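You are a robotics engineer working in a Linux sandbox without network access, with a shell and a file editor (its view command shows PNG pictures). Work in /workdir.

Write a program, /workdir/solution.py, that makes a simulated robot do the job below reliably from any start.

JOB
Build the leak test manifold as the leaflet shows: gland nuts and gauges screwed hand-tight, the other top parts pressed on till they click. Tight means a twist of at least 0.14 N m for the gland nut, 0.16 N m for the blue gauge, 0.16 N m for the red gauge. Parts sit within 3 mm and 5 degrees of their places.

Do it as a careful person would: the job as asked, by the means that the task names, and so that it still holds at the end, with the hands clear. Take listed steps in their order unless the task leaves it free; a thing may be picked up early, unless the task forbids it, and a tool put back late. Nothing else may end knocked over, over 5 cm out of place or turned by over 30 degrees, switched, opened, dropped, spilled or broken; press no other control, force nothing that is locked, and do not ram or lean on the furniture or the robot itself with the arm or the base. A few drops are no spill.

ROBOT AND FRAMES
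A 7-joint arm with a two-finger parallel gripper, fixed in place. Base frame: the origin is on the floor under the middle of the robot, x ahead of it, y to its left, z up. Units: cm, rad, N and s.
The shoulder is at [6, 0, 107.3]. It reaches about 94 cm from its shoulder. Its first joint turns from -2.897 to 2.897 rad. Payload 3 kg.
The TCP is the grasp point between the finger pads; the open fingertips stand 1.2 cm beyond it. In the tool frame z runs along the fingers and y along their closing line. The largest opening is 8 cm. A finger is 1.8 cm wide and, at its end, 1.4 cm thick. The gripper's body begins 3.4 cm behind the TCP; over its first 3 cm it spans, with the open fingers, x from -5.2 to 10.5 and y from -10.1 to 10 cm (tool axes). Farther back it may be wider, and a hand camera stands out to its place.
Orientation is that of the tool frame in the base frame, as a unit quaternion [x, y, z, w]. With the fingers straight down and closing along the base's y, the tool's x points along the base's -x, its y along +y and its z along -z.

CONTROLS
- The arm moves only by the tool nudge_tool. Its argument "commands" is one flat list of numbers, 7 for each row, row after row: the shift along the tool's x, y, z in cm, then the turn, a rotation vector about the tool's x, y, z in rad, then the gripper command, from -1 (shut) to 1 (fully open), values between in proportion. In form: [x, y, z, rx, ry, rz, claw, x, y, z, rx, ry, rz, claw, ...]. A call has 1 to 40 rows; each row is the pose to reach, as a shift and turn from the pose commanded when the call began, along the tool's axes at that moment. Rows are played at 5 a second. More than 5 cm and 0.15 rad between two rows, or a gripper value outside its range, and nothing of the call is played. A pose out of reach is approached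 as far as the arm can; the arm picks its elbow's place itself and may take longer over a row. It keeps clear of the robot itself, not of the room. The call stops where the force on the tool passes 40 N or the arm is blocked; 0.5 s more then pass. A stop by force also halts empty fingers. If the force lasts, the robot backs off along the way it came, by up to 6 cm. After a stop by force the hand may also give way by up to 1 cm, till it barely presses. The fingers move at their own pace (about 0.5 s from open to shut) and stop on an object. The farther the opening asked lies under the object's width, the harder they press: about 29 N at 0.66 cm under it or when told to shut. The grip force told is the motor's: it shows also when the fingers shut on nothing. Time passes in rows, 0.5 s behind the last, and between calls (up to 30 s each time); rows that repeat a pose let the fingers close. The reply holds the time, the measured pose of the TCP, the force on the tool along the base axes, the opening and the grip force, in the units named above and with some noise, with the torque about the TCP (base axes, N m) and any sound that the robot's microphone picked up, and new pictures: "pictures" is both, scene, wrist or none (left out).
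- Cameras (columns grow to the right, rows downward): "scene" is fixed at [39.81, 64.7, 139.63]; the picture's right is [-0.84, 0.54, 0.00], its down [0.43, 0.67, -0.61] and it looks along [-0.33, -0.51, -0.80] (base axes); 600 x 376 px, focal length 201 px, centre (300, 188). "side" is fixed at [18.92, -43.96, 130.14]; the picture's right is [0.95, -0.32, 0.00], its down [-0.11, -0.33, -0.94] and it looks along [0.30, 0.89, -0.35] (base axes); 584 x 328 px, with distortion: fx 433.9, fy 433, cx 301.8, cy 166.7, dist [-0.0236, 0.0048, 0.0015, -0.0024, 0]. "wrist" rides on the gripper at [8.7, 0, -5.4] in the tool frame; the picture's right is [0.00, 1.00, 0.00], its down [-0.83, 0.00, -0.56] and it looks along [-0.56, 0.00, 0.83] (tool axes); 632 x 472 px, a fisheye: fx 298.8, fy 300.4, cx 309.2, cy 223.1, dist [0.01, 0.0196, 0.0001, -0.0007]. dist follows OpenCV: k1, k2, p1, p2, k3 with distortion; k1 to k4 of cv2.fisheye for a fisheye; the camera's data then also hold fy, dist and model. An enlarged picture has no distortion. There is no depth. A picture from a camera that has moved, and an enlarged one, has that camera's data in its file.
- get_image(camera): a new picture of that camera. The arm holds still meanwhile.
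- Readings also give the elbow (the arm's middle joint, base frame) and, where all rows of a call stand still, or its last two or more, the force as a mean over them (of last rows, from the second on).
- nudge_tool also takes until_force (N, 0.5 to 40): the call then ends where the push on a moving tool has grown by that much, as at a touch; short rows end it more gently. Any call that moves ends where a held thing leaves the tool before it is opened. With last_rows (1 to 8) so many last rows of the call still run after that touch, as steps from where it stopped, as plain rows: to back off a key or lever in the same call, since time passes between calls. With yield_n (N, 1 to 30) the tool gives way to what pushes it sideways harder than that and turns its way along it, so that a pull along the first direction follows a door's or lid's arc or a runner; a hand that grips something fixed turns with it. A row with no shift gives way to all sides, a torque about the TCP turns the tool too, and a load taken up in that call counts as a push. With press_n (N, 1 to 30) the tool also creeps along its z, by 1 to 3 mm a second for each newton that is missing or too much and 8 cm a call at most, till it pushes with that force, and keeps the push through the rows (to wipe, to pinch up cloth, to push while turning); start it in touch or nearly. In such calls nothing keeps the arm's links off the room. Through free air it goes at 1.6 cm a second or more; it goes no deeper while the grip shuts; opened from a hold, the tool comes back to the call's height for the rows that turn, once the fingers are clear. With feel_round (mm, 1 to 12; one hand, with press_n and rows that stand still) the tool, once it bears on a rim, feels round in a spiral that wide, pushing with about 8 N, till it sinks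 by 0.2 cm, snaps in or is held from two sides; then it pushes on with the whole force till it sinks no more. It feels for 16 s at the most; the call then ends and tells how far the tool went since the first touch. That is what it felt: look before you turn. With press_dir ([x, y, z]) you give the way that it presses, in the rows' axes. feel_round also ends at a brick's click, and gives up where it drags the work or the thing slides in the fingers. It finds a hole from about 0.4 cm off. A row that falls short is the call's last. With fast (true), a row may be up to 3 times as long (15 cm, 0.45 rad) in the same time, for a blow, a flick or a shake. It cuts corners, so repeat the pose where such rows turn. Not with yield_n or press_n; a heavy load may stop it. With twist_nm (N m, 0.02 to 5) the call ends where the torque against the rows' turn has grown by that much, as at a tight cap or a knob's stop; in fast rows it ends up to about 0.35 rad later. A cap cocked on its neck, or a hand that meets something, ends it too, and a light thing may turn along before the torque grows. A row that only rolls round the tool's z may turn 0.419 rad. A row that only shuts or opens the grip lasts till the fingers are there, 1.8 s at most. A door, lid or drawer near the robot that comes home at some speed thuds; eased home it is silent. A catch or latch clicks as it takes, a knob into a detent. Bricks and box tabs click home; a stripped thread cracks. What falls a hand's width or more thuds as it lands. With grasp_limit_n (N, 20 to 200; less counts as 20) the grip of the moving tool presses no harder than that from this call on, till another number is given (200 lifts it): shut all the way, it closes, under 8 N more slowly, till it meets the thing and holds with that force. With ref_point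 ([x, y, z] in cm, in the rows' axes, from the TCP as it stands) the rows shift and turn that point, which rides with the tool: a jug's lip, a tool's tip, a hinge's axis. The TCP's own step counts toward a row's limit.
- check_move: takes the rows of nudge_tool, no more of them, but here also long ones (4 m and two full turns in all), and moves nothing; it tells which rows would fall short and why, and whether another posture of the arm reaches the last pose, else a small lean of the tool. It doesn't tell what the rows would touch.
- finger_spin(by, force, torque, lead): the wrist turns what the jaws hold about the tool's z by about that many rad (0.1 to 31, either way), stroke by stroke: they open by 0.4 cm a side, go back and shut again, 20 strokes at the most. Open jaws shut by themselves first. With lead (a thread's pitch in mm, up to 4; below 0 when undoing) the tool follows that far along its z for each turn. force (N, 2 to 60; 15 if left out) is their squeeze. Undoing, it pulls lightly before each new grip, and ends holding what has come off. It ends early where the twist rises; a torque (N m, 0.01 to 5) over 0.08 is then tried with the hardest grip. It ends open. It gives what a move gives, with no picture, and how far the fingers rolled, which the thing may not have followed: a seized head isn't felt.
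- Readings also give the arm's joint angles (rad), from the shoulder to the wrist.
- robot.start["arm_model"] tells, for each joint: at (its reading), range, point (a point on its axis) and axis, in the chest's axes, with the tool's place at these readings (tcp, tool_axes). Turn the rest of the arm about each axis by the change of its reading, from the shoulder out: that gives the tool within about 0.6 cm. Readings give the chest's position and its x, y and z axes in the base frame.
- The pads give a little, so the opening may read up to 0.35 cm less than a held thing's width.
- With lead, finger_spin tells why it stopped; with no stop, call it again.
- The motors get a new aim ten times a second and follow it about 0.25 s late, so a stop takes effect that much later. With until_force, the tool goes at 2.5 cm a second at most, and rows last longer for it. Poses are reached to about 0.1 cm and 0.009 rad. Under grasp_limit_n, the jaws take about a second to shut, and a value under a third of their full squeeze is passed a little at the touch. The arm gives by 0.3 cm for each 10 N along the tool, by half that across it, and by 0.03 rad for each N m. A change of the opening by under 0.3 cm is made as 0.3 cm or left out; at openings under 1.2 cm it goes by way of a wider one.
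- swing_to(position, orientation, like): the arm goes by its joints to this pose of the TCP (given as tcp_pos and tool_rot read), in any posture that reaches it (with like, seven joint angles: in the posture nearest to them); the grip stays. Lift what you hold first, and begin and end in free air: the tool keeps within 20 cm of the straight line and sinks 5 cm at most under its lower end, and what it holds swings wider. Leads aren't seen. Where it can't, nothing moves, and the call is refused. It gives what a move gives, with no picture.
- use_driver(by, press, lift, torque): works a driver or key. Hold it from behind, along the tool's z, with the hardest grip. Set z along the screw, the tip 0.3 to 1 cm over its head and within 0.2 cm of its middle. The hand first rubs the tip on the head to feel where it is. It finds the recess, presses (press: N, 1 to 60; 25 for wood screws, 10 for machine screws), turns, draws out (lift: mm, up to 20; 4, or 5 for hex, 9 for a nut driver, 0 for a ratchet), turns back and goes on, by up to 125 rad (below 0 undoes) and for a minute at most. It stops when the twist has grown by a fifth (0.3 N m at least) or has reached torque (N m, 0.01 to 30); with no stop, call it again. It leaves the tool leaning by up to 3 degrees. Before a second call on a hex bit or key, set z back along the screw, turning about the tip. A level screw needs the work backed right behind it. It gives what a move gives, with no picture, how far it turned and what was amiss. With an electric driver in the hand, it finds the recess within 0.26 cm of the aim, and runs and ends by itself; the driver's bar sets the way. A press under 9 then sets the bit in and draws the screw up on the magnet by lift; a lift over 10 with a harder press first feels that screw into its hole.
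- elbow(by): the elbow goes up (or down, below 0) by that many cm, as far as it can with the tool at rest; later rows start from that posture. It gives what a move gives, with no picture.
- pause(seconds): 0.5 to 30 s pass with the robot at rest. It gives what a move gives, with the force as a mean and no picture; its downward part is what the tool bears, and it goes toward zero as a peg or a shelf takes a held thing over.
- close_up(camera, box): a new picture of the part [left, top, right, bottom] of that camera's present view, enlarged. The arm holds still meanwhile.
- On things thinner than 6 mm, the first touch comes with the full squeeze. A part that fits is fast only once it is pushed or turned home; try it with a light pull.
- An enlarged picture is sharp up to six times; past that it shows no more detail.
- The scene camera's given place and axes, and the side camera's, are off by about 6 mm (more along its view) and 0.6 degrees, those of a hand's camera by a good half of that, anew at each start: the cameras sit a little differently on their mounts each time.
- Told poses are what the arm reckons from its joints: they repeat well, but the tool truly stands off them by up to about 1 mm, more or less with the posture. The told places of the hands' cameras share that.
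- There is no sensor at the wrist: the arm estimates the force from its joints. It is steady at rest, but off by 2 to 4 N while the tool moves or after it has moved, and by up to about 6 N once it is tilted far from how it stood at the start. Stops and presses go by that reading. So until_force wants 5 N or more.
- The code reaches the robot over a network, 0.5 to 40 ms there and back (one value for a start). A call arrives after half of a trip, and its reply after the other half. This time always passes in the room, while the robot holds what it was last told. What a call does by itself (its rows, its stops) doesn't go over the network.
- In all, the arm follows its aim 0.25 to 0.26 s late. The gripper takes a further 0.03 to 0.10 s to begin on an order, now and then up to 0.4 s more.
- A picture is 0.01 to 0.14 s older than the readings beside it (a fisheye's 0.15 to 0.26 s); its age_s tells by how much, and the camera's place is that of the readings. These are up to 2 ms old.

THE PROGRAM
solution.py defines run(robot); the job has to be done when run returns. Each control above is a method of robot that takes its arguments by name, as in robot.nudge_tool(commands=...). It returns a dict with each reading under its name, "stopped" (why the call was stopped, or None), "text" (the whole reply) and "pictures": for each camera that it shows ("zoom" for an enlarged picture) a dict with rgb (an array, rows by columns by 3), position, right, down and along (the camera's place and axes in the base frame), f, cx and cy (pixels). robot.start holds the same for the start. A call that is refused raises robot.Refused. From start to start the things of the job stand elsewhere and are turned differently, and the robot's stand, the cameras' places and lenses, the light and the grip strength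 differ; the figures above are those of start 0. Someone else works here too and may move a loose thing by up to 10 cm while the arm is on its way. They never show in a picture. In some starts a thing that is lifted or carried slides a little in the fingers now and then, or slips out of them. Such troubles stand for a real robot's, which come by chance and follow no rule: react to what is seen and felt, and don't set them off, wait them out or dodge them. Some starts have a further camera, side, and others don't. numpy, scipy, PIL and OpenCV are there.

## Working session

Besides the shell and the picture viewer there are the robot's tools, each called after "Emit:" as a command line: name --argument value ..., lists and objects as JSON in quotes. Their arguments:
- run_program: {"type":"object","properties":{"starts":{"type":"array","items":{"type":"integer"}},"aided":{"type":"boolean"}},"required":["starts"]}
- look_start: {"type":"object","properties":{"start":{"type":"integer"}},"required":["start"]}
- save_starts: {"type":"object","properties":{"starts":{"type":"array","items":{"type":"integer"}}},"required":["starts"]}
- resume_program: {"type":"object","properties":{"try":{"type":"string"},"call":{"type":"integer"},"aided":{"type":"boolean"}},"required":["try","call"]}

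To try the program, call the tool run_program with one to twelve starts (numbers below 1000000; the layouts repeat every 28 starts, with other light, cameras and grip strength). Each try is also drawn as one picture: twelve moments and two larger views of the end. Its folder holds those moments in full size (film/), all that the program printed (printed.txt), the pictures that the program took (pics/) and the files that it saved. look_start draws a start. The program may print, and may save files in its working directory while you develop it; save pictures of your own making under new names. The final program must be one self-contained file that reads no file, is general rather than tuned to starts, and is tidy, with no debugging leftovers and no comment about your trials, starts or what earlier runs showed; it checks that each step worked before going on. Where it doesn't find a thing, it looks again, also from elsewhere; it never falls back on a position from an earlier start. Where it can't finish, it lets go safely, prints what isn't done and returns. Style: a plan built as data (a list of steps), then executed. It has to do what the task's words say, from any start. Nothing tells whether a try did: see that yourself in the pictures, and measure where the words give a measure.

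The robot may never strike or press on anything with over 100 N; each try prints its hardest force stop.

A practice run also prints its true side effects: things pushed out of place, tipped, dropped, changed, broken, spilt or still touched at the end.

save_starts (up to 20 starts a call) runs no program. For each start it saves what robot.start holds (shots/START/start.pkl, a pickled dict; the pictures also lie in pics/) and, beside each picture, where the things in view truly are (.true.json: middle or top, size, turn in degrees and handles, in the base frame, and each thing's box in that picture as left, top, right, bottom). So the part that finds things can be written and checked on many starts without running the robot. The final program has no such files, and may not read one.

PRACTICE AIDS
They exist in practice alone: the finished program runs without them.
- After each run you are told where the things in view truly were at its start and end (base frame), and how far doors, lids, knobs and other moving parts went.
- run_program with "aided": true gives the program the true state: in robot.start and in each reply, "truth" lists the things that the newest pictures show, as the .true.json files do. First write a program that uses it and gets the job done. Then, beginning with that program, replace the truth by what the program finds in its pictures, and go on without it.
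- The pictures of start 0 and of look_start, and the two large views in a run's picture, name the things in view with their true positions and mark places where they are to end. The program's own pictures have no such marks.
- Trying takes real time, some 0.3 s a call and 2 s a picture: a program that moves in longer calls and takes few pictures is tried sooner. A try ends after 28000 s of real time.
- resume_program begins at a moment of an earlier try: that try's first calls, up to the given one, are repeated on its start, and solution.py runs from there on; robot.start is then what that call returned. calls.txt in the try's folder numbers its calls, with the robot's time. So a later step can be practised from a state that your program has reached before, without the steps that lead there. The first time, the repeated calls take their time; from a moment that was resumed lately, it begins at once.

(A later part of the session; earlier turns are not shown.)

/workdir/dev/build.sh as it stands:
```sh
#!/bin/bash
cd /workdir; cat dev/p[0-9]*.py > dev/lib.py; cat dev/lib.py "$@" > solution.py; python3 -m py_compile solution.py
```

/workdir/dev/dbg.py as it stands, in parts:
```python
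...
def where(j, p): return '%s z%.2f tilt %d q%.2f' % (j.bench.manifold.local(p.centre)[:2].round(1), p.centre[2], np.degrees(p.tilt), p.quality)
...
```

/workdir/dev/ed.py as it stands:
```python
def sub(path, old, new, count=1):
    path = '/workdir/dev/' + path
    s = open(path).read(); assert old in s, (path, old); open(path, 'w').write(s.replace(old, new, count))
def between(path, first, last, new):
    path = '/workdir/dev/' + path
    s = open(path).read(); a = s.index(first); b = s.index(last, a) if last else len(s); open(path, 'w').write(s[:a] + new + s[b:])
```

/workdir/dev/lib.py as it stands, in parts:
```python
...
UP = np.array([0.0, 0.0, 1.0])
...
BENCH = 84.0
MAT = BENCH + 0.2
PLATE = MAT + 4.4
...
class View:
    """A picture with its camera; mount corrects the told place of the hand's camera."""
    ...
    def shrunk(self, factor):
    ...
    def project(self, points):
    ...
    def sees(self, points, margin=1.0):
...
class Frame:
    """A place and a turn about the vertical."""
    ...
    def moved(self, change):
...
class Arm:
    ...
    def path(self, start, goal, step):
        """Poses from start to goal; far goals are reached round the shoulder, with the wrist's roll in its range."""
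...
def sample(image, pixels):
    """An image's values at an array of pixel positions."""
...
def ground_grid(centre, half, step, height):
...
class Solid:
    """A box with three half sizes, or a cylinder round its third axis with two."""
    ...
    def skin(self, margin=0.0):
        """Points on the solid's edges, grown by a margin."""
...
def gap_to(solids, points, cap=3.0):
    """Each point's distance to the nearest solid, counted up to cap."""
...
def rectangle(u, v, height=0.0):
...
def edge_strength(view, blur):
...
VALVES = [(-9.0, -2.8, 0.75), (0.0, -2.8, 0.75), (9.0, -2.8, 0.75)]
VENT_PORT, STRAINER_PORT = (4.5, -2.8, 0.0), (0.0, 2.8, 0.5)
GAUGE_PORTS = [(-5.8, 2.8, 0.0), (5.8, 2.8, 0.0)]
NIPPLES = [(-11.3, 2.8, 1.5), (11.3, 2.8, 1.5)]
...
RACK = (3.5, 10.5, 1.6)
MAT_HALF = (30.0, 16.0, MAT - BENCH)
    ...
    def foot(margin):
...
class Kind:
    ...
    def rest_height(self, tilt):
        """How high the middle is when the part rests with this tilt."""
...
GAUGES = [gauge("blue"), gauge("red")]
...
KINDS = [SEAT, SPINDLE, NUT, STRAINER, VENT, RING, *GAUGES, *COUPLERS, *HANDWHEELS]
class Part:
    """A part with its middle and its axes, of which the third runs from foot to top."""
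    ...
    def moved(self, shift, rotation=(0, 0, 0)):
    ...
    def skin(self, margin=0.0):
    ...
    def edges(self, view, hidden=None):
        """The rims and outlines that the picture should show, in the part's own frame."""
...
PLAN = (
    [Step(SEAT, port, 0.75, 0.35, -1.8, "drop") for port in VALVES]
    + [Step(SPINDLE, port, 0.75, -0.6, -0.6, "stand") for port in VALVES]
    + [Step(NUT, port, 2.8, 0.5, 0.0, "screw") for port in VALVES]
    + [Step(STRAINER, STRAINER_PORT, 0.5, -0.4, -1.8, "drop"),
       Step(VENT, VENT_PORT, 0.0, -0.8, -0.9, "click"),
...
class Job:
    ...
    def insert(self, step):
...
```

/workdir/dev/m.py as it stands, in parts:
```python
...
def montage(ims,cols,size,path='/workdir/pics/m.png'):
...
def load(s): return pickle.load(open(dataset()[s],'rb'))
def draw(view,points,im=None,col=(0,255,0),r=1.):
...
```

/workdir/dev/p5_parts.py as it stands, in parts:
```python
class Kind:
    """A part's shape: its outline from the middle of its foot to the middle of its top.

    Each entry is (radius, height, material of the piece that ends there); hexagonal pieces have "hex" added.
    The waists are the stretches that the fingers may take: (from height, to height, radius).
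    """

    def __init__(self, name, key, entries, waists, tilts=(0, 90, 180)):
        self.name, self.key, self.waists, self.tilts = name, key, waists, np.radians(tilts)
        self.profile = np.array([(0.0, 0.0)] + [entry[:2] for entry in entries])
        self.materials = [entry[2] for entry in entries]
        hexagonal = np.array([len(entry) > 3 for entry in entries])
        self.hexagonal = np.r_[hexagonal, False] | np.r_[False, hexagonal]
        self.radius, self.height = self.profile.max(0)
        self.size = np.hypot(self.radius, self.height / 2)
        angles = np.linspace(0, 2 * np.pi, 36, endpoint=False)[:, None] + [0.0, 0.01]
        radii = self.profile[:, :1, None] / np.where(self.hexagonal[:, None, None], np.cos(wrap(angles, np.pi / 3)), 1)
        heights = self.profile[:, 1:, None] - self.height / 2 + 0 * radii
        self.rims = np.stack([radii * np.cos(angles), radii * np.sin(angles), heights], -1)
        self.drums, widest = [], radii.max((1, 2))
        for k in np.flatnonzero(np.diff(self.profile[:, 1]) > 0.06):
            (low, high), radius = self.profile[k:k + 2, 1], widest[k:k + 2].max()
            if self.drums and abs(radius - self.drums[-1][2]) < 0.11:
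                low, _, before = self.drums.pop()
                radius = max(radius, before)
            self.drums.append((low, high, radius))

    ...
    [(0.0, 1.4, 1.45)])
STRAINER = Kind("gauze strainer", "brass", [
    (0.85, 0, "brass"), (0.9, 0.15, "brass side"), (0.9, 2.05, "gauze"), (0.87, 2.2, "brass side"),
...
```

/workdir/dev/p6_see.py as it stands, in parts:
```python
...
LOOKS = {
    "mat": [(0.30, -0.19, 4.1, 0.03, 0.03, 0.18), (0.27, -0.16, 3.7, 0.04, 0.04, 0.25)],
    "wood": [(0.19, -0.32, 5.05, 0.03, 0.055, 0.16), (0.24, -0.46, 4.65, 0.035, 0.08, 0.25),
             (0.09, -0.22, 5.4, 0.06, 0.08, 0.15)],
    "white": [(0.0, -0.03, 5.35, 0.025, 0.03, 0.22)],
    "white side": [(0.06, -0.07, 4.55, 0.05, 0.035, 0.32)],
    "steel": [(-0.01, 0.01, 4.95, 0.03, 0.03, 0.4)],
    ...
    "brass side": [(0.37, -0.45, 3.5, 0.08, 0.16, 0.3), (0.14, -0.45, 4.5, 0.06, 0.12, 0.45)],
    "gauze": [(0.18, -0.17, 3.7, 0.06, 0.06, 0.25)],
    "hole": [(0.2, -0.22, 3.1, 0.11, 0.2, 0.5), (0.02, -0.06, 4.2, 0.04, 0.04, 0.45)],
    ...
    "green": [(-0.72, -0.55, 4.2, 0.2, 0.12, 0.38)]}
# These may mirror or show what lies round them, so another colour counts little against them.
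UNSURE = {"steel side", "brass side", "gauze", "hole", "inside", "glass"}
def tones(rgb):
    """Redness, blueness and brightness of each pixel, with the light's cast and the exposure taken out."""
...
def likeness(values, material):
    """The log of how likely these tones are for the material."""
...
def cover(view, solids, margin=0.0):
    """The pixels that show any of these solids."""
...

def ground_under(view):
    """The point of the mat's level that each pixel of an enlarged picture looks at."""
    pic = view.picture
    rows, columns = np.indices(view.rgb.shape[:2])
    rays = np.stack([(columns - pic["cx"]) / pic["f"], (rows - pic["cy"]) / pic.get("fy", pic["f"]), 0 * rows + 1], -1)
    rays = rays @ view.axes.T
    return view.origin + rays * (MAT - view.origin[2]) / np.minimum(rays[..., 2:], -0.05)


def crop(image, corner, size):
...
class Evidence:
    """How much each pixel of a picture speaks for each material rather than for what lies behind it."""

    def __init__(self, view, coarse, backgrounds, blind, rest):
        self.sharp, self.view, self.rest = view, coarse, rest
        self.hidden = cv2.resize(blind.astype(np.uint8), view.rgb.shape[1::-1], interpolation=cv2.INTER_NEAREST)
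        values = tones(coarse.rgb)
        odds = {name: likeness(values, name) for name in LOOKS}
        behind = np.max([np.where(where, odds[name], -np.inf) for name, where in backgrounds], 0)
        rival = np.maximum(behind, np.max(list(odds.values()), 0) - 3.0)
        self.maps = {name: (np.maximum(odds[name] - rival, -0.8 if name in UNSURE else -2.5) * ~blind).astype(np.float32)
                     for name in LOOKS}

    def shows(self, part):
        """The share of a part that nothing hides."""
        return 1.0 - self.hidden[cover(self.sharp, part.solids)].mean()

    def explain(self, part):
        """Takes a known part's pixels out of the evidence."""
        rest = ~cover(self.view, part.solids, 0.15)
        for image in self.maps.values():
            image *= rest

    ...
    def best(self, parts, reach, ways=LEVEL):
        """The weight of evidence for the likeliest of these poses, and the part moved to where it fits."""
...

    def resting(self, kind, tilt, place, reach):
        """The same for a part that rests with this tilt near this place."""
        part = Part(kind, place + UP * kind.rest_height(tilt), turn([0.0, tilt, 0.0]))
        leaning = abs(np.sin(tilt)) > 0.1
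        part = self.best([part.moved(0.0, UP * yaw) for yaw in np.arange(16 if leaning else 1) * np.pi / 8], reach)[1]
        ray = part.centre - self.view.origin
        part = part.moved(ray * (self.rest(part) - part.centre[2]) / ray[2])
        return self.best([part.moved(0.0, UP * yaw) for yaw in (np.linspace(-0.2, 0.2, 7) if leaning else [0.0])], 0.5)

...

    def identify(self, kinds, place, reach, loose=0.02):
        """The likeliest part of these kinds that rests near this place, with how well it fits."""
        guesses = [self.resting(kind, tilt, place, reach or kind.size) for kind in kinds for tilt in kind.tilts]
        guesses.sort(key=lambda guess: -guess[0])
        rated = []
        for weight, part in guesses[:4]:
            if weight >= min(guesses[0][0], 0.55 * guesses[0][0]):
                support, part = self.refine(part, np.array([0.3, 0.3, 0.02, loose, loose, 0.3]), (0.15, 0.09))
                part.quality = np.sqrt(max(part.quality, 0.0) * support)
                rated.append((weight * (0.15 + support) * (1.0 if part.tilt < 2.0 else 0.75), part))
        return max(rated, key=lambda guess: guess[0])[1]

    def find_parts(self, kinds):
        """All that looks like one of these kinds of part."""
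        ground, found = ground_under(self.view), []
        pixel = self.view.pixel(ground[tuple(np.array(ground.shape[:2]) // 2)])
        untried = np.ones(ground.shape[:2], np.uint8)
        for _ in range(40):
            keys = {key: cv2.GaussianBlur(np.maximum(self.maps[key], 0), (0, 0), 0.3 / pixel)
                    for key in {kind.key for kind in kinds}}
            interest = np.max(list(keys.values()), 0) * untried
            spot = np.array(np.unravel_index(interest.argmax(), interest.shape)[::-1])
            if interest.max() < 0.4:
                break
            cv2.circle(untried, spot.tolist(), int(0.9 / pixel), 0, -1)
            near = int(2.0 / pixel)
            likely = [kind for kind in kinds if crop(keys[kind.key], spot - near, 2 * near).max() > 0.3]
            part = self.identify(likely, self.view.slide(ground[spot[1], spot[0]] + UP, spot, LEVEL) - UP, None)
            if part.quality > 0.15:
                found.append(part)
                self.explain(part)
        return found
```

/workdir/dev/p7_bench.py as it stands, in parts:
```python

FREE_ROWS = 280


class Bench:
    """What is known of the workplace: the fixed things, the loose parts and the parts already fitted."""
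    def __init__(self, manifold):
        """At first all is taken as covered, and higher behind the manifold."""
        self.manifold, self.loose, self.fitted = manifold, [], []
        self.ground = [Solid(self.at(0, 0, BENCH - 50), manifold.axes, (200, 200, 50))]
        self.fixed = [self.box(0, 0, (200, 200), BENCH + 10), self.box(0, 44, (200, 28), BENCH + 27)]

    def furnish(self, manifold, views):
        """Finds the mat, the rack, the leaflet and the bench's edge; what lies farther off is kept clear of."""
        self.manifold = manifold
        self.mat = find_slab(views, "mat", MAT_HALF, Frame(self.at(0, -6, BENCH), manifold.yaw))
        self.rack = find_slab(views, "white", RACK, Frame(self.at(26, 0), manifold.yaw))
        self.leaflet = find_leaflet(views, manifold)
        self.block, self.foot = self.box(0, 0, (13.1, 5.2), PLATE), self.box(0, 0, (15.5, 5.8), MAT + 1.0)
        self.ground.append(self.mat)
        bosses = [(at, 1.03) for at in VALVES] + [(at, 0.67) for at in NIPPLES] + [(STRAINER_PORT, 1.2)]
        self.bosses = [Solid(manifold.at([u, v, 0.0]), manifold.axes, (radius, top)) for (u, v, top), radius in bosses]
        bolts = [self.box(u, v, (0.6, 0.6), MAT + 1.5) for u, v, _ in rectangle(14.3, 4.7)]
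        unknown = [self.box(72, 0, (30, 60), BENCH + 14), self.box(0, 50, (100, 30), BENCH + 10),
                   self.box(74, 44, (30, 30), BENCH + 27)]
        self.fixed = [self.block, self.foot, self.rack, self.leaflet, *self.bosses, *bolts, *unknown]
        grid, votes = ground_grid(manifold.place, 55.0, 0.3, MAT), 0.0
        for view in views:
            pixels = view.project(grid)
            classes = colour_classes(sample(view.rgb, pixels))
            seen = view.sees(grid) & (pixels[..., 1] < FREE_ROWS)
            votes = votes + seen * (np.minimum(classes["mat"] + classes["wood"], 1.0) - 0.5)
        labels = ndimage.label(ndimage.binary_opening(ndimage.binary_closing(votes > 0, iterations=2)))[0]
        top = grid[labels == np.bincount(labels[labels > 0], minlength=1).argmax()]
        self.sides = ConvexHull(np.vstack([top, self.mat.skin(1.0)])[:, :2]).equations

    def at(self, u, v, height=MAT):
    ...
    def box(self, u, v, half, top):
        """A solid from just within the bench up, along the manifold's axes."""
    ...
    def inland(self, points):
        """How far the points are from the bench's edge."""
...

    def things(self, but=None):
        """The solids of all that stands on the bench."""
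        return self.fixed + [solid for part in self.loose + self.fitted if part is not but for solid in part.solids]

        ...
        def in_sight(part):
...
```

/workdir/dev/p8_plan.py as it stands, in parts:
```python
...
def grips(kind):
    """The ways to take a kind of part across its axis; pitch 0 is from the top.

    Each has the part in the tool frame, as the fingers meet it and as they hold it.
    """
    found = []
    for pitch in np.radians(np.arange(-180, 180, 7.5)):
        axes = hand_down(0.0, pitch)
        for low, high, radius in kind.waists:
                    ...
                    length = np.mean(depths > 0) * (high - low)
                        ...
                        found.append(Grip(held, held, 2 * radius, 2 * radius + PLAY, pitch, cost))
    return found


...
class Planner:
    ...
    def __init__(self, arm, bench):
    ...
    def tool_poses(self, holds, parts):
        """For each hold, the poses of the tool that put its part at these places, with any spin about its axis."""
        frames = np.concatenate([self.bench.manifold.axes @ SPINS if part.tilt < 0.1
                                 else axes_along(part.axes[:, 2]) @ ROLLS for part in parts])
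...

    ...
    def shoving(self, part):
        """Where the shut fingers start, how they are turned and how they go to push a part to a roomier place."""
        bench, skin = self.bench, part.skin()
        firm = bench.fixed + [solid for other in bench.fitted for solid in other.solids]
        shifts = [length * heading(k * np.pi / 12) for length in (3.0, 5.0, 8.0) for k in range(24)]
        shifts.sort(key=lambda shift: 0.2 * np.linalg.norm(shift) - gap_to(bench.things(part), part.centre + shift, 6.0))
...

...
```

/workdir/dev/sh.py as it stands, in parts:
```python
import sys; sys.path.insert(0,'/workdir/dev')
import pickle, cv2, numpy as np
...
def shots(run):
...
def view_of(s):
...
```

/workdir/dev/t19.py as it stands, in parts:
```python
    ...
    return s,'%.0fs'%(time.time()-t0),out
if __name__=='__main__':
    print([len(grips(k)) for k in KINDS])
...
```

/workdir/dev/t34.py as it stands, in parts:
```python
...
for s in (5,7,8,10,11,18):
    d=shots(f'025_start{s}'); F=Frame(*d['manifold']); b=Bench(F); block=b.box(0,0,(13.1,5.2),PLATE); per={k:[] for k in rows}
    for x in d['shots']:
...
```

```bash
cd /workdir/dev && cat > /tmp/e.py <<'E'
import sys; sys.path.insert(0,'/workdir/dev')
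from ed import *
sub('p6_see.py','''    "white": [(0.0''','''    "plate": [(-0.03, 0.015, 5.3, 0.018, 0.02, 0.4)],
    "paint": [(-0.8, 0.47, 4.15, 0.12, 0.06, 0.3)],
    "white": [(0.0''')
sub('p6_see.py','''def ground_under(view):
    """The point of the mat's level that''','''def ground_under(view, level=MAT):
    """The point of a level that''')
sub('p6_see.py','(MAT - view.origin[2])','(level - view.origin[2])')
between('p6_see.py','    def __init__(self, view, coarse, backgrounds','    def shows(','''    def __init__(self, view, level, surroundings, rest):
        """surroundings(view) tells what to leave out and where each background may be; rest settles a part on a ray."""
        pixel = view.pixel(ground_under(view.shrunk(0.0), level).mean((0, 1)))
        self.sharp, self.view = (view.shrunk(pixel * detail) for detail in (45, 10))
        self.level, self.rest = level, rest
        blind, backgrounds = surroundings(self.view)
        blind |= View(view.picture["lens"], view.mount).project(ground_under(self.view))[..., 1] > FREE_ROWS
        self.hidden = cv2.resize(blind.astype(np.uint8), self.sharp.rgb.shape[1::-1], interpolation=cv2.INTER_NEAREST)
        values, plate = tones(self.view.rgb), dict(backgrounds).get("plate", np.False_)
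        if plate.sum() > 300:
            values[..., :2] -= np.median(values[plate], 0)[:2] - LOOKS["plate"][0][:2]
        odds = {name: likeness(values, name) for name in LOOKS if name != "plate" or plate.any()}
        if plate.any():
            odds["plate"] -= 5.0 * edge_strength(self.view, 1.0)
        behind = np.max([np.where(where, odds[name], -np.inf) for name, where in backgrounds if name in odds], 0)
        rival = np.maximum(behind, np.max(list(odds.values()), 0) - 3.0)
        self.maps = {name: (np.maximum(value - rival, -0.8 if name in UNSURE else -2.5) * ~blind).astype(np.float32)
                     for name, value in odds.items()}

''')
sub('p6_see.py','''        ray = part.centre - self.view.origin
        part = part.moved(ray * (self.rest(part) - part.centre[2]) / ray[2])
''','''        ray = part.centre - self.view.origin
        part = self.rest(part, ray / ray[2])
''')
sub('p6_see.py','''    def identify(self, kinds, place, reach, loose=0.02):
        """The likeliest part of these kinds that rests near this place, with how well it fits."""
        guesses = [self.resting(kind, tilt, place, reach or kind.size) for kind in kinds for tilt in kind.tilts]
''','''    def identify(self, kinds, place, askew):
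        """The likeliest part of these kinds that rests near this place, askew if it may, with how well it fits."""
        tilts, loose = (np.radians([30, 60, 125]), 0.15) if askew else ([], 0.02)
        guesses = [self.resting(kind, tilt, place) for kind in kinds for tilt in (*kind.tilts, *tilts)]
''')
sub('p6_see.py','def resting(self, kind, tilt, place, reach):','def resting(self, kind, tilt, place):')
sub('p6_see.py','''        part = self.best([part.moved(0.0, UP * yaw) for yaw in np.arange(16 if leaning else 1) * np.pi / 8], reach)[1]''','''        spun = [part.moved(0.0, UP * yaw) for yaw in np.arange(16 if leaning else 1) * np.pi / 8]
        part = self.best(spun, kind.size)[1]''')
sub('p6_see.py','''    def find_parts(self, kinds):
        """All that looks like one of these kinds of part."""
        ground, found = ground_under(self.view), []''','''    def in_sight(self, part):
        """Whether the picture holds a part's place, and nothing known hides the most of it."""
        view = self.sharp
        return (view.sees(part.centre, 0.9 * part.kind.size / view.pixel(part.centre))
                and self.hidden[cover(view, part.solids)].mean() < 0.5)

    def find_parts(self, kinds, askew=False):
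        """All that looks like one of these kinds of part."""
        ground, found = ground_under(self.view, self.level), []''')
between('p6_see.py','    def shows(','    def explain(','')
sub('p6_see.py','LEVEL) - UP, None)','LEVEL) - UP, askew)')
sub('p6_see.py','''        return found
''','''        return [part for part in found if self.in_sight(part)]
''')
sub('p6_see.py','''# These may mirror''','''FREE_ROWS = 280
# These may mirror''')
sub('p7_bench.py','''

FREE_ROWS = 280
''','')
sub('p7_bench.py','self.manifold, self.loose, self.fitted = manifold, [], []','self.manifold, self.loose, self.fitted, self.astray = manifold, [], [], []')
sub('p7_bench.py','        bolts = [','        self.bolts = [')
sub('p7_bench.py','*bolts','*self.bolts')
between('p7_bench.py','    def things(',None,'''    def firm(self):
        """The solids of all that is fixed or fitted."""
        return self.fixed + [solid for part in self.fitted for solid in part.solids]

    def things(self, but=None):
        """The solids of all that stands on the bench."""
        return self.firm() + [solid for part in self.loose if part is not but for solid in part.solids]

    def on_plate(self, part):
        return part.centre[2] > PLATE - 0.5 and self.block.inside(part.centre) > -0.6

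    def rest(self, part, ray):
        """A part moved along a ray to where it rests; the rack has holes for the gauges' stems."""
        level = MAT if self.mat.inside(part.centre) > -0.2 else BENCH
        if self.rack.inside(part.centre) > 0:
            level = MAT + (0.7 if part.kind in GAUGES and part.tilt < 0.3 else RACK[2])
        if self.foot.inside(part.centre) > 0.1:
            level = MAT + 1.0
        return part.moved(ray * (level + part.kind.rest_height(part.tilt) - part.centre[2]))

    def perch(self, part, ray):
        """The same for a part that has fallen on the manifold: into its port, or on the plate and what it bears."""
        for goal in self.astray:
            entered = part.moved(ray * (goal.centre[2] - part.centre[2]))
            if goal.kind is part.kind and part.tilt < 0.1 and np.linalg.norm(entered.centre - goal.centre) < 0.3:
                return entered
        rises = np.arange(0.0, 6.0, 0.1)[:, None] * ray
        return part.moved(rises[np.argmax(gap_to(self.firm(), part.skin() + rises[:, None]).min(1) > -0.15)])

    def round_parts(self, view):
        """What hides the parts beside the manifold in a picture, and what may lie behind them."""
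        ground = ground_under(view)
        inside, rack = self.mat.inside(ground), cover(view, [self.rack], 0.2)
        known = [self.block, self.leaflet, *self.bolts] + [solid for part in self.fitted for solid in part.solids]
        backgrounds = [("mat", inside > -1.0), ("wood", inside < 0.7)]
        backgrounds += [(name, rack) for name in ("white", "white side", "hole")]
        backgrounds += [(name, cover(view, [self.foot], 0.2)) for name in ("paint", "blue", "black", "hole")]
        return cover(view, known, 0.2) | (self.inland(ground) < 0.4), backgrounds

    def round_strays(self, view):
        """The same for parts on the manifold."""
        inside = self.block.inside(ground_under(view, PLATE))
        holes = [Solid(self.manifold.at(port), np.eye(3), (0.65, 0.0)) for port in (VENT_PORT, *GAUGE_PORTS)]
        backgrounds = [("plate", inside > -0.1)]
        backgrounds += [(name, inside < 0.25) for name in ("mat", "wood", "paint", "blue", "steel", "steel side", "black")]
        backgrounds += [(name, cover(view, self.bosses, 0.1)) for name in ("brass", "brass side", "steel", "steel side")]
        backgrounds += [(name, cover(view, holes, 0.1)) for name in ("steel", "steel side")]
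        backgrounds += [(name, cover(view, part.solids, 0.15)) for part in self.fitted for name in part.kind.materials]
        return ~cover(view, [self.box(0, 0, (14.5, 6.5), PLATE + 3.0)]), backgrounds

    def update(self, view, kinds):
        """Takes in what a picture shows of the loose parts; gives the parts found in it."""
        beside = Evidence(view, MAT, self.round_parts, self.rest)
        found, gone = beside.find_parts(kinds), [part for part in self.loose if beside.in_sight(part)]
        if self.astray:
            above = Evidence(view, PLATE, self.round_strays, self.perch)
            found += filter(self.on_plate, above.find_parts([goal.kind for goal in self.astray], True))
            gone += [part for part in self.loose if self.on_plate(part) and above.in_sight(part)]
        for part in set(gone):
            part.quality *= 0.35
        kept = []
        for part in sorted(self.loose + found, key=lambda part: -part.quality):
            apart = all(np.hypot(*(part.centre - other.centre)[:2]) > 0.8 * (part.kind.radius + other.kind.radius)
                        for other in kept)
            kept += [part] * bool(apart and part.quality > 0.1)
        self.loose = kept
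        return [part for part in found if part in kept]
''')
sub('p8_plan.py','''        firm = bench.fixed + [solid for other in bench.fitted for solid in other.solids]
''','')
sub('p8_plan.py','bench, skin = self.bench, part.skin()','bench, firm, skin = self.bench, self.bench.firm(), part.skin()')
E
python /tmp/e.py && ./build.sh && cat > t35.py <<'E'
from sh import *
from multiprocessing import Pool
cv2.setNumThreads(1)
K={k.name:k for k in KINDS}
def bench_for(d):
    b=Bench(Frame(*d['manifold'])); F=b.manifold
    b.mat=Solid(b.at(0,-6.5,BENCH),F.axes,MAT_HALF); b.rack=Solid(b.at(24.5,-2.5,BENCH),F.axes,RACK); b.leaflet=b.box(0,25,(21,8),BENCH+26)
    b.block,b.foot=b.box(0,0,(13.1,5.2),PLATE),b.box(0,0,(15.5,5.8),MAT+1.)
    bosses=[(at,1.03) for at in VALVES]+[(at,.67) for at in NIPPLES]+[(STRAINER_PORT,1.2)]
    b.bosses=[Solid(F.at([u,v,0.]),F.axes,(r,top)) for (u,v,top),r in bosses]; b.bolts=[b.box(u,v,(.6,.6),MAT+1.5) for u,v,_ in rectangle(14.3,4.7)]
    b.fixed=[b.block,b.foot,b.rack,*b.bosses,*b.bolts]; b.sides=np.array([[1.,0,-999]]); return b
def one(s):
    d=shots(f'025_start{s}'); b=bench_for(d); out=[]; ims=[]
    for x in d['shots']:
        if x.get('tag') not in('close','wide'): continue
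        st=PLAN[x['step']]; v=view_of(x); b.loose=[]; b.astray=[Part(st.kind,b.at(*st.port[:2],PLATE+st.entry+st.kind.height/2),np.eye(3))]
        found=b.update(v,[st.kind]); T=[t for t in x['truth'] if t['name']==st.kind.name]; res=[]; used=set(); im=v.rgb.copy(); bad=0
        for p in found:
            t=min(T,key=lambda t:np.linalg.norm(t['centre']-p.centre),default=None); e=p.centre-t['centre'] if t else np.full(3,9.)
            if b.block.inside(p.centre)<-4: continue
            im=draw(v,p.at(p.edges(v))[:,0],im,(0,255,0) if np.hypot(*e[:2])<1.5 else (255,0,0),1.5)
            if np.hypot(*e[:2])<1.5: used.add(id(t)); res.append('q%.2f e%.1f,%.1f t%d/%d'%(p.quality,np.hypot(*e[:2]),e[2],np.degrees(p.tilt),t['tilt']))
            elif t: res.append('FALSE q%.2f'%p.quality); bad=1
            else: res.append('q%.2f'%p.quality)
        for t in T:
            c=np.array(t['centre'])
            if id(t) not in used and b.block.inside(c)>-4 and v.sees(c,60): res.append('MISS(z%.1f t%d)'%(c[2]-PLATE,t['tilt'])); bad=1; im=draw(v,c,im,(255,0,255),4)
        if x['tag']=='wide': out.append('\n%d %s %s:'%(s,st.kind.name.split()[1][:4],x['mode']))
        out.append(' '.join(res)+' |')
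        if bad: ims.append(im)
    return ' '.join(out),ims
if __name__=='__main__':
    ims=[]
    for o,i in Pool(2).imap(one,[int(a) for a in sys.argv[1:]] or (5,7,8,10,11,18)): print(o,end=''); ims+=i
    print(len(ims)); pickle.dump(ims,open('/tmp/ims.pkl','wb'))
E
time python t35.py 7 18 11
```

```text
7 seat tilted: FALSE q0.34 FALSE q0.16 FALSE q0.21 FALSE q0.17 FALSE q0.18 FALSE q0.16 FALSE q0.20 |  |  | 
7 spin tilted: FALSE q0.57 FALSE q0.17 q0.65 e0.1,0.0 t95/98 FALSE q0.16 | FALSE q0.57 q0.62 e0.1,0.0 t94/98 | q0.62 e0.2,0.0 t97/98 | 
7 seat edge: FALSE q0.18 |  |  | 
7 spin edge: FALSE q0.63 |  |  | 
7 seat tilted: FALSE q0.41 FALSE q0.17 FALSE q0.22 q0.42 e0.1,0.0 t4/90 FALSE q0.27 FALSE q0.16 FALSE q0.33 | q0.24 e1.4,0.0 t2/90 FALSE q0.18 FALSE q0.16 FALSE q0.15 q0.34 e0.1,0.0 t5/90 | q0.45 e0.1,0.0 t12/90 FALSE q0.20 | 
7 spin tilted: FALSE q0.33 q0.71 e0.0,0.0 t95/98 q0.64 e0.1,0.0 t96/98 FALSE q0.17 | q0.69 e0.1,0.0 t96/98 q0.72 e0.1,0.0 t94/98 | q0.69 e0.2,0.0 t98/98 q0.69 e0.2,0.0 t97/98 | 
7 stra tilted: FALSE q0.26 FALSE q0.22 FALSE q0.17 FALSE q0.19 FALSE q0.17 FALSE q0.16 MISS(z0.9 t90) | FALSE q0.27 FALSE q0.18 FALSE q0.28 MISS(z0.9 t90) | MISS(z0.9 t90) | 
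7 nut port: q0.45 e0.9,0.4 t71/152 FALSE q0.28 FALSE q0.34 FALSE q0.22 FALSE q0.16 | q0.53 e0.5,0.2 t87/152 FALSE q0.34 FALSE q0.19 | q0.51 e0.4,0.2 t87/152 FALSE q0.31 | 
7 ring tilted: q0.27 e0.2,-0.6 t173/25 | q0.29 e0.2,-0.6 t4/25 | q0.38 e0.2,-0.6 t8/25 | 
7 hand plain: q0.63 | q0.64 | q0.78 |
18 seat plain: q0.35 e0.1,-0.1 t1/88 | FALSE q0.39 q0.37 e0.1,-0.1 t4/88 | q0.40 e0.1,0.1 t24/88 | 
18 spin edge: q0.39 e0.3,-0.0 t0/0 | q0.44 e0.2,0.0 t2/0 | q0.27 e1.2,0.1 t29/0 | 
18 seat plain: FALSE q0.33 q0.32 e0.1,0.0 t1/90 q0.32 e0.2,-0.1 t9/88 | q0.38 e0.1,0.0 t3/90 q0.36 e0.3,-0.1 t4/88 | q0.35 e0.1,0.0 t4/90 q0.38 e0.1,0.1 t34/88 | 
18 spin tilted: FALSE q0.46 q0.69 e0.1,0.0 t96/98 FALSE q0.33 | q0.66 e0.2,0.0 t94/98 FALSE q0.18 | q0.73 e0.1,0.0 t97/98 FALSE q0.15 | 
18 seat plain: q0.36 e0.1,-0.1 t2/88 q0.41 e0.1,0.0 t2/90 q0.29 e0.1,0.0 t8/90 FALSE q0.47 FALSE q0.39 | q0.40 e0.1,0.0 t2/90 q0.39 e0.1,-0.1 t2/88 FALSE q0.45 FALSE q0.36 | q0.45 e0.1,0.0 t2/90 q0.39 e0.1,-0.1 t4/88 q0.43 e1.1,0.2 t31/90 FALSE q0.39 FALSE q0.26 | 
18 spin port: q0.43 e0.5,1.3 t2/117 FALSE q0.18 FALSE q0.16 FALSE q0.15 q0.30 e0.3,0.0 t0/0 | FALSE q0.15 FALSE q0.18 q0.40 e0.4,1.3 t2/117 q0.25 e0.5,0.0 t0/0 | q0.36 e1.3,0.1 t28/0 q0.34 e1.3,0.7 t28/117 | 
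18 stra tilted: FALSE q0.15 MISS(z0.9 t90) | q0.19 e1.4,0.2 t178/90 | MISS(z0.9 t90) | 
18 nut port: q0.55 e0.2,0.6 t22/180 FALSE q0.32 | q0.73 e0.2,-0.0 t6/180 FALSE q0.40 | q0.47 e0.5,0.7 t92/180 FALSE q0.18 | 
18 ring tilted: q0.21 e0.1,0.0 t178/0 | q0.33 e0.1,-0.0 t1/0 | q0.47 e0.1,-0.0 t2/0 | 
18 hand port: q0.70 | q0.67 | q0.74 |
11 seat port: q0.45 e0.1,-0.0 t10/41 FALSE q0.16 FALSE q0.16 | q0.48 e0.2,-0.0 t6/41 FALSE q0.16 | q0.26 e0.2,0.5 t27/41 | 
11 spin plain: q0.56 e0.3,-0.0 t0/0 q0.16 e1.4,0.0 t2/0 | q0.34 e1.1,-1.1 t97/0 | q0.44 e0.9,-1.1 t90/0 | 
11 seat tilted: FALSE q0.47 FALSE q0.18 | FALSE q0.16 q0.44 e0.1,0.3 t11/41 | q0.24 e0.2,0.5 t28/41 | 
11 spin port: q0.42 e0.2,0.1 t29/0 FALSE q0.23 q0.48 e1.0,0.5 t3/93 FALSE q0.21 FALSE q0.16 | q0.39 e0.7,-0.3 t66/0 FALSE q0.19 q0.49 e1.0,0.5 t5/93 | q0.74 e0.0,0.0 t0/0 FALSE q0.38 FALSE q0.18 FALSE q0.16 q0.19 e1.3,0.6 t28/93 | 
11 seat port: FALSE q0.23 FALSE q0.23 q0.44 e0.1,-0.0 t9/32 FALSE q0.28 | q0.42 e0.3,-0.0 t6/32 | q0.42 e0.3,0.5 t16/32 | 
11 spin tilted: q0.75 e0.0,-0.0 t1/0 q0.61 e0.1,0.0 t98/98 q0.43 e1.2,0.6 t31/93 | q0.57 e0.0,0.1 t95/98 | q0.63 e0.1,0.0 t98/98 q0.23 e0.9,0.0 t105/93 q0.18 e1.5,0.8 t54/98 | 
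11 stra plain: q0.67 e0.1,0.0 t0/0 FALSE q0.16 | q0.78 e0.1,0.0 t0/0 | q0.51 e0.1,0.0 t2/0 | 
11 nut tilted: q0.76 e0.0,-0.0 t4/0 FALSE q0.26 | q0.77 e0.1,-0.0 t4/0 | q0.70 e0.1,-0.0 t1/0 | 
11 ring plain: q0.48 e0.1,-0.5 t0/160 | q0.55 e0.1,-0.5 t0/160 | q0.49 e0.2,-0.5 t1/160 | 
11 hand port:  |  |  |40
real	2m13.745s
user	3m38.788s
sys	0m0.420s
```

```bash
cd /workdir/dev && cat > t36.py <<'E'
from sh import *
for s in (5,7,8,10,11,18):
    d=shots(f'025_start{s}'); per={}
    for x in d['shots']:
        if x.get('tag') not in('close',): continue
        v=view_of(x); v=v.shrunk(10*v.pixel(np.array([*v.origin[:2],PLATE]))); t=tones(v.rgb)
        for th in x['truth']:
            c=np.array(th['centre'])
            if th['name'] in('gauze strainer','valve seat') and 80<th['tilt']<100 and v.sees(c,12):
                g=c+np.array([[a,b,.4] for a in np.linspace(-.45,.45,5) for b in np.linspace(-.45,.45,5)])
                per.setdefault((th['name'],bool(c[2]>PLATE)),[]).append(sample(t,v.project(g)))
    for k in per: a=np.concatenate(per[k]); print(s,k,len(a),np.median(a,0),np.percentile(a,10,0),np.percentile(a,90,0))
ims=pickle.load(open('/tmp/ims.pkl','rb')); montage(ims[:12]+ims[-12:],8,200)
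E
rm -f ../pics/m.png; python t36.py
```

```text
7 ('valve seat', False) 100 [ 0.01 -0.04  5.26] [-0.   -0.06  4.89] [ 0.04 -0.03  5.36]
7 ('valve seat', True) 50 [-0.01 -0.05  5.38] [-0.01 -0.07  5.16] [ 0.01 -0.04  5.67]
7 ('gauze strainer', True) 100 [ 0.02 -0.09  4.78] [ 0.01 -0.11  4.49] [ 0.03 -0.07  5.07]
8 ('valve seat', True) 75 [ 0.01 -0.06  5.44] [-0.01 -0.06  5.24] [ 0.02 -0.03  5.56]
8 ('valve seat', False) 50 [ 0.02 -0.01  5.16] [ 0.01 -0.03  4.84] [0.03 0.   5.19]
10 ('gauze strainer', False) 50 [ 0.02 -0.07  4.74] [ 0.01 -0.08  4.59] [ 0.04 -0.06  4.92]
18 ('valve seat', True) 525 [ 0.   -0.06  5.44] [-0.01 -0.08  5.2 ] [ 0.02 -0.01  5.59]
18 ('gauze strainer', True) 150 [ 0.02 -0.09  4.82] [ 0.01 -0.11  4.49] [ 0.03 -0.07  5.16]
```

View /workdir/pics/m.png

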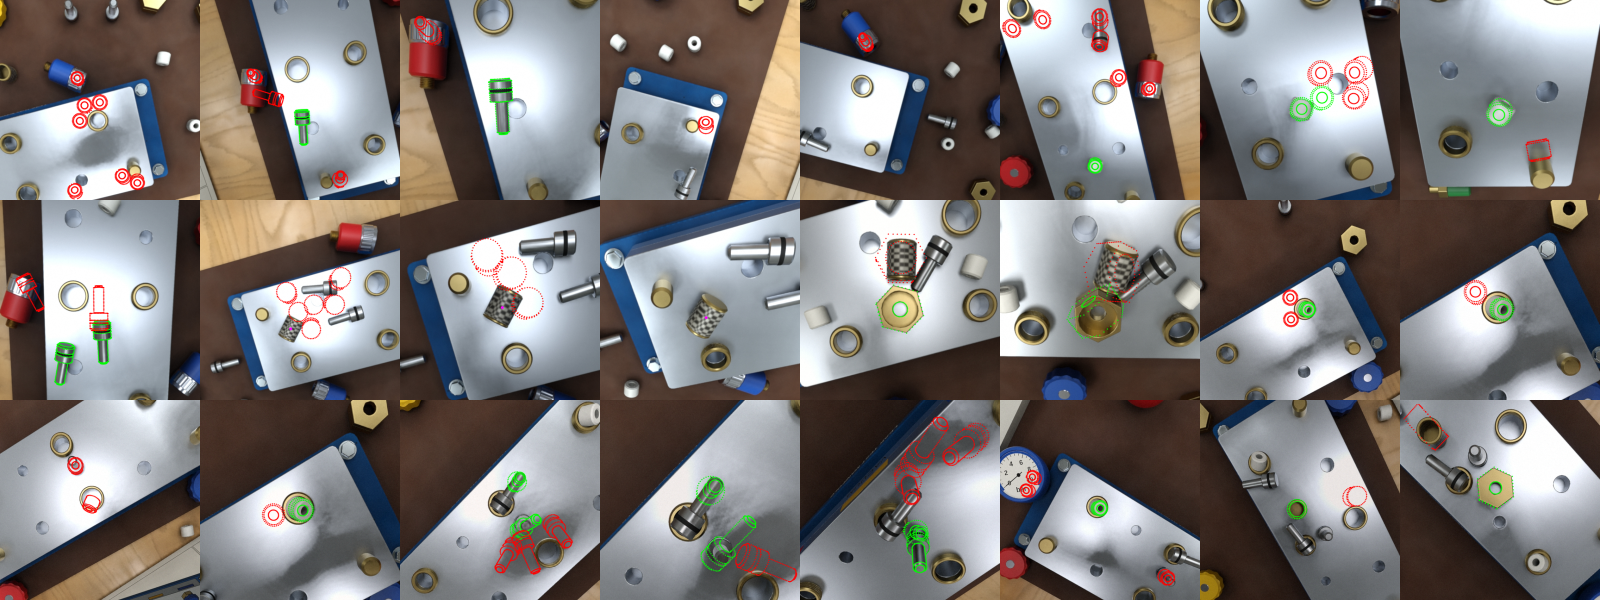

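```bash
cd /workdir/dev && cat > /tmp/e.py <<'E'
import sys; sys.path.insert(0,'/workdir/dev')
from ed import *
sub('p6_see.py','''0.05, 0.035, 0.32)],''','''0.05, 0.035, 0.32), (0.0, -0.04, 5.25, 0.025, 0.03, 0.25)],''')
sub('p6_see.py','''0.06, 0.06, 0.25)],''','''0.06, 0.06, 0.25), (0.025, -0.085, 4.7, 0.025, 0.025, 0.3)],''')
sub('p6_see.py','''            keys = {key: cv2.GaussianBlur(np.maximum(self.maps[key], 0), (0, 0), 0.3 / pixel)
                    for key in {kind.key for kind in kinds}}
''','''            keys = {key: cv2.GaussianBlur(np.maximum(self.maps[key], 0), (0, 0), 0.3 / pixel)
                    for key in {key for kind in kinds for key in kind.keys}}
''')
sub('p6_see.py','''            likely = [kind for kind in kinds if crop(keys[kind.key], spot - near, 2 * near).max() > 0.3]''','''            likely = [kind for kind in kinds
                      if max(crop(keys[key], spot - near, 2 * near).max() for key in kind.keys) > 0.3]''')
sub('p5_parts.py','def __init__(self, name, key, entries','def __init__(self, name, keys, entries')
sub('p5_parts.py','self.name, self.key, self.waists, self.tilts = name, key, waists','self.name, self.keys, self.waists, self.tilts = name, keys.split(), waists')
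sub('p5_parts.py','Kind("gauze strainer", "brass"','Kind("gauze strainer", "brass gauze"')
sub('p5_parts.py','''    The waists''','''    The keys are the materials that give it away.
    The waists''')
sub('p7_bench.py','''            found += filter(self.on_plate, above.find_parts([goal.kind for goal in self.astray], True))
''','''            for part in found:
                if part.quality > 0.3 and self.foot.inside(part.centre) < 0:
                    above.explain(part)
            strays = above.find_parts([goal.kind for goal in self.astray], True)
            strays = [part for part in strays if self.on_plate(part) and part.quality > 0.3]
            found += sorted(strays, key=lambda part: -part.quality)[:len(self.astray)]
''')
sub('t35.py','found=b.update(v,[st.kind]);','found=[p for p in b.update(v,KINDS) if p.kind is st.kind];')
E
python /tmp/e.py && ./build.sh && time python t35.py 5 8 10 7 18 11 | sed 's/MISS([^)]*)/M/g'
```

```text
5 spin port: M | M | M | 
5 seat plain: q0.55 e0.2,0.2 t27/0 | q0.52 e0.3,0.2 t28/0 | q0.70 e0.2,0.0 t0/0 | 
5 spin port: q0.72 e0.1,0.0 t96/98 | q0.70 e0.1,0.0 t95/98 | q0.37 e1.1,1.4 t29/98 | 
5 seat port: q0.58 e0.2,0.5 t34/36 | q0.61 e0.2,0.5 t34/36 | FALSE q0.38 M | 
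5 spin plain: q0.80 e0.1,0.0 t0/0 | q0.80 e0.2,0.0 t0/0 | q0.55 e0.8,0.1 t29/0 | 
5 stra edge: q0.37 e0.5,0.0 t162/0 | q0.47 e0.1,0.0 t163/0 | q0.59 e0.1,0.0 t2/0 | 
5 nut plain: q0.77 e0.1,0.0 t6/0 | q0.80 e0.2,-0.0 t6/0 | q0.77 e0.2,-0.0 t1/0 | 
5 ring plain: q0.45 e0.1,0.1 t24/25 | q0.44 e0.1,0.1 t24/25 | q0.45 e0.1,0.1 t29/25 | 
5 hand tilted: q0.47 | q0.67 | q0.74 |
8 spin edge:  |  |  | 
8 seat tilted: q0.62 e0.1,0.1 t86/90 | q0.48 e0.3,0.3 t66/90 | q0.58 e0.0,0.3 t54/90 | 
8 spin port: q0.55 e0.9,0.5 t2/93 | q0.48 e0.8,0.5 t0/93 | FALSE q0.40 M | 
8 seat plain:  |  |  | 
8 spin tilted: q0.70 e0.1,0.0 t96/98 M | q0.65 e0.1,0.0 t94/98 M | q0.72 e0.1,0.0 t98/98 M | 
8 stra port: q0.58 e0.1,0.4 t64/66 | q0.58 e0.0,0.4 t64/66 | q0.56 e0.2,0.4 t67/66 | 
8 nut edge:  |  |  | 
8 ring tilted:  | q0.33 | q0.45 | 
8 hand tilted: q0.74 | q0.77 | q0.80 |
10 seat plain: q0.61 e0.2,0.2 t19/0 | q0.63 e0.1,0.2 t11/0 | q0.71 e0.0,0.0 t0/0 | 
10 spin edge: q0.29 e0.3,-0.5 t95/74 | M | q0.32 e0.3,-0.4 t97/74 | 
10 seat port: q0.66 e0.0,0.0 t0/0 M | M | q0.63 e0.1,-0.1 t0/0 | 
10 spin edge: q0.39 e0.5,-0.0 t1/0 | q0.38 e0.4,-0.0 t1/0 | q0.51 e0.1,0.0 t2/0 | 
10 seat tilted: q0.66 e0.1,-0.1 t0/0 M | q0.33 e0.1,0.2 t28/0 | q0.74 e0.1,0.0 t0/0 | 
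10 spin tilted: q0.68 e0.0,-0.1 t85/90 M | q0.62 e0.1,0.7 t65/90 | q0.60 e0.3,-0.1 t95/90 | 
10 stra edge:  |  |  | 
10 nut port:  |  |  | 
10 ring edge:  |  |  | 
10 hand edge:  |  |  |
7 seat tilted: FALSE q0.45 |  |  | 
7 spin tilted: q0.61 e0.1,0.0 t95/98 | q0.49 e0.1,0.8 t64/98 | q0.57 e0.2,0.0 t97/98 | 
7 seat edge: FALSE q0.37 |  |  | 
7 spin edge:  |  |  | 
7 seat tilted: q0.69 e0.1,0.3 t108/90 | q0.74 e0.0,0.1 t88/90 | q0.74 e0.1,0.1 t85/90 | 
7 spin tilted: q0.69 e0.0,0.0 t95/98 M | q0.70 e0.1,0.0 t94/98 M | q0.67 e0.2,0.0 t97/98 M | 
7 stra tilted: q0.68 e0.1,-0.0 t92/90 | q0.66 e0.1,-0.0 t86/90 | q0.68 e0.1,0.0 t94/90 | 
7 nut port: q0.45 e1.0,0.4 t68/152 | q0.54 e0.4,0.2 t90/152 | q0.51 e0.3,0.2 t92/152 | 
7 ring tilted: M | M | q0.38 e0.2,-0.6 t8/25 | 
7 hand plain: q0.63 | q0.64 | q0.78 |
18 seat plain: q0.51 e0.2,0.0 t88/88 | q0.70 e0.0,0.0 t88/88 | q0.64 e0.1,-0.0 t90/88 | 
18 spin edge: q0.39 e0.3,-0.0 t0/0 | q0.44 e0.2,0.0 t2/0 | M | 
18 seat plain: q0.67 e0.1,0.1 t90/90 M | q0.72 e0.2,0.1 t89/90 | q0.45 e0.2,0.3 t60/90 M | 
18 spin tilted: q0.68 e0.1,0.0 t96/98 | q0.64 e0.2,0.0 t94/98 | q0.71 e0.1,0.0 t97/98 | 
18 seat plain: q0.78 e0.1,0.1 t89/90 M M | q0.76 e0.0,0.1 t89/90 M | q0.73 e0.1,0.1 t91/90 M M | 
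18 spin port: q0.42 e0.5,1.3 t2/117 M | q0.39 e0.4,1.3 t2/117 M | q0.36 e1.3,0.1 t28/0 M | 
18 stra tilted: q0.69 e0.1,-0.0 t84/90 | q0.70 e0.1,-0.0 t87/90 | q0.66 e0.1,0.0 t89/90 | 
18 nut port: q0.55 e0.3,0.0 t6/180 | q0.72 e0.2,-0.0 t6/180 | q0.47 e0.5,0.7 t92/180 | 
18 ring tilted: M | q0.33 e0.1,-0.0 t1/0 | q0.47 e0.1,-0.0 t2/0 | 
18 hand port: q0.70 | q0.67 | q0.74 |
11 seat port: q0.53 e0.0,0.5 t40/41 | q0.52 e0.2,0.4 t91/41 | q0.32 e0.1,0.6 t64/41 | 
11 spin plain: q0.57 e0.3,-0.0 t0/0 | q0.33 e1.1,-1.1 t97/0 | q0.44 e0.9,-1.1 t90/0 | 
11 seat tilted: FALSE q0.53 | q0.35 e0.5,0.5 t34/41 | q0.32 e0.2,0.6 t64/41 | 
11 spin port: q0.43 e1.0,0.5 t2/93 M | q0.46 e1.0,0.5 t4/93 M | q0.73 e0.0,0.0 t0/0 M | 
11 seat port: q0.47 e0.1,0.5 t31/32 | q0.44 e0.2,0.5 t30/32 | q0.53 e0.4,0.5 t29/32 | 
11 spin tilted: q0.74 e0.0,-0.0 t1/0 M M | q0.56 e0.0,0.1 t95/98 | q0.63 e0.1,0.0 t98/98 M | 
11 stra plain: q0.67 e0.1,0.0 t0/0 | q0.78 e0.1,0.0 t0/0 | q0.62 e0.1,0.0 t2/0 | 
11 nut tilted: q0.75 e0.0,-0.0 t4/0 | q0.77 e0.1,-0.0 t4/0 | q0.70 e0.1,-0.0 t1/0 | 
11 ring plain: q0.48 e0.1,-0.5 t0/160 | q0.55 e0.1,-0.5 t0/160 | q0.49 e0.2,-0.5 t1/160 | 
11 hand port:  |  |  |36
real	5m38.567s
user	10m7.093s
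sys	0m0.591s
```

```bash
cd /workdir/dev && cat > t37.py <<'E'
from sh import *
A,B=[],[]
for s in (1,2,3,4,5,6):
    d=shots(f'024_start{s}'); F=Frame(*d['manifold'])
    for x in d['shots']:
        if x.get('tag') and x['step'] in (0,1,2,9):
            v=view_of(x); st=PLAN[x['step']]; g=F.at(ground_grid((st.port[0],st.port[1]),1.3,.02,-.3)); im=sample(v.rgb,v.project(g))
            (A if x['tag']=='after' else B).append(im)
montage(B[:12]+A[:12]+B[12:24]+[A[0]*0]*(24-len(B))+A[12:],12,130)
E
rm -f ../pics/m.png; python t37.py
```

```text
(no output)
```

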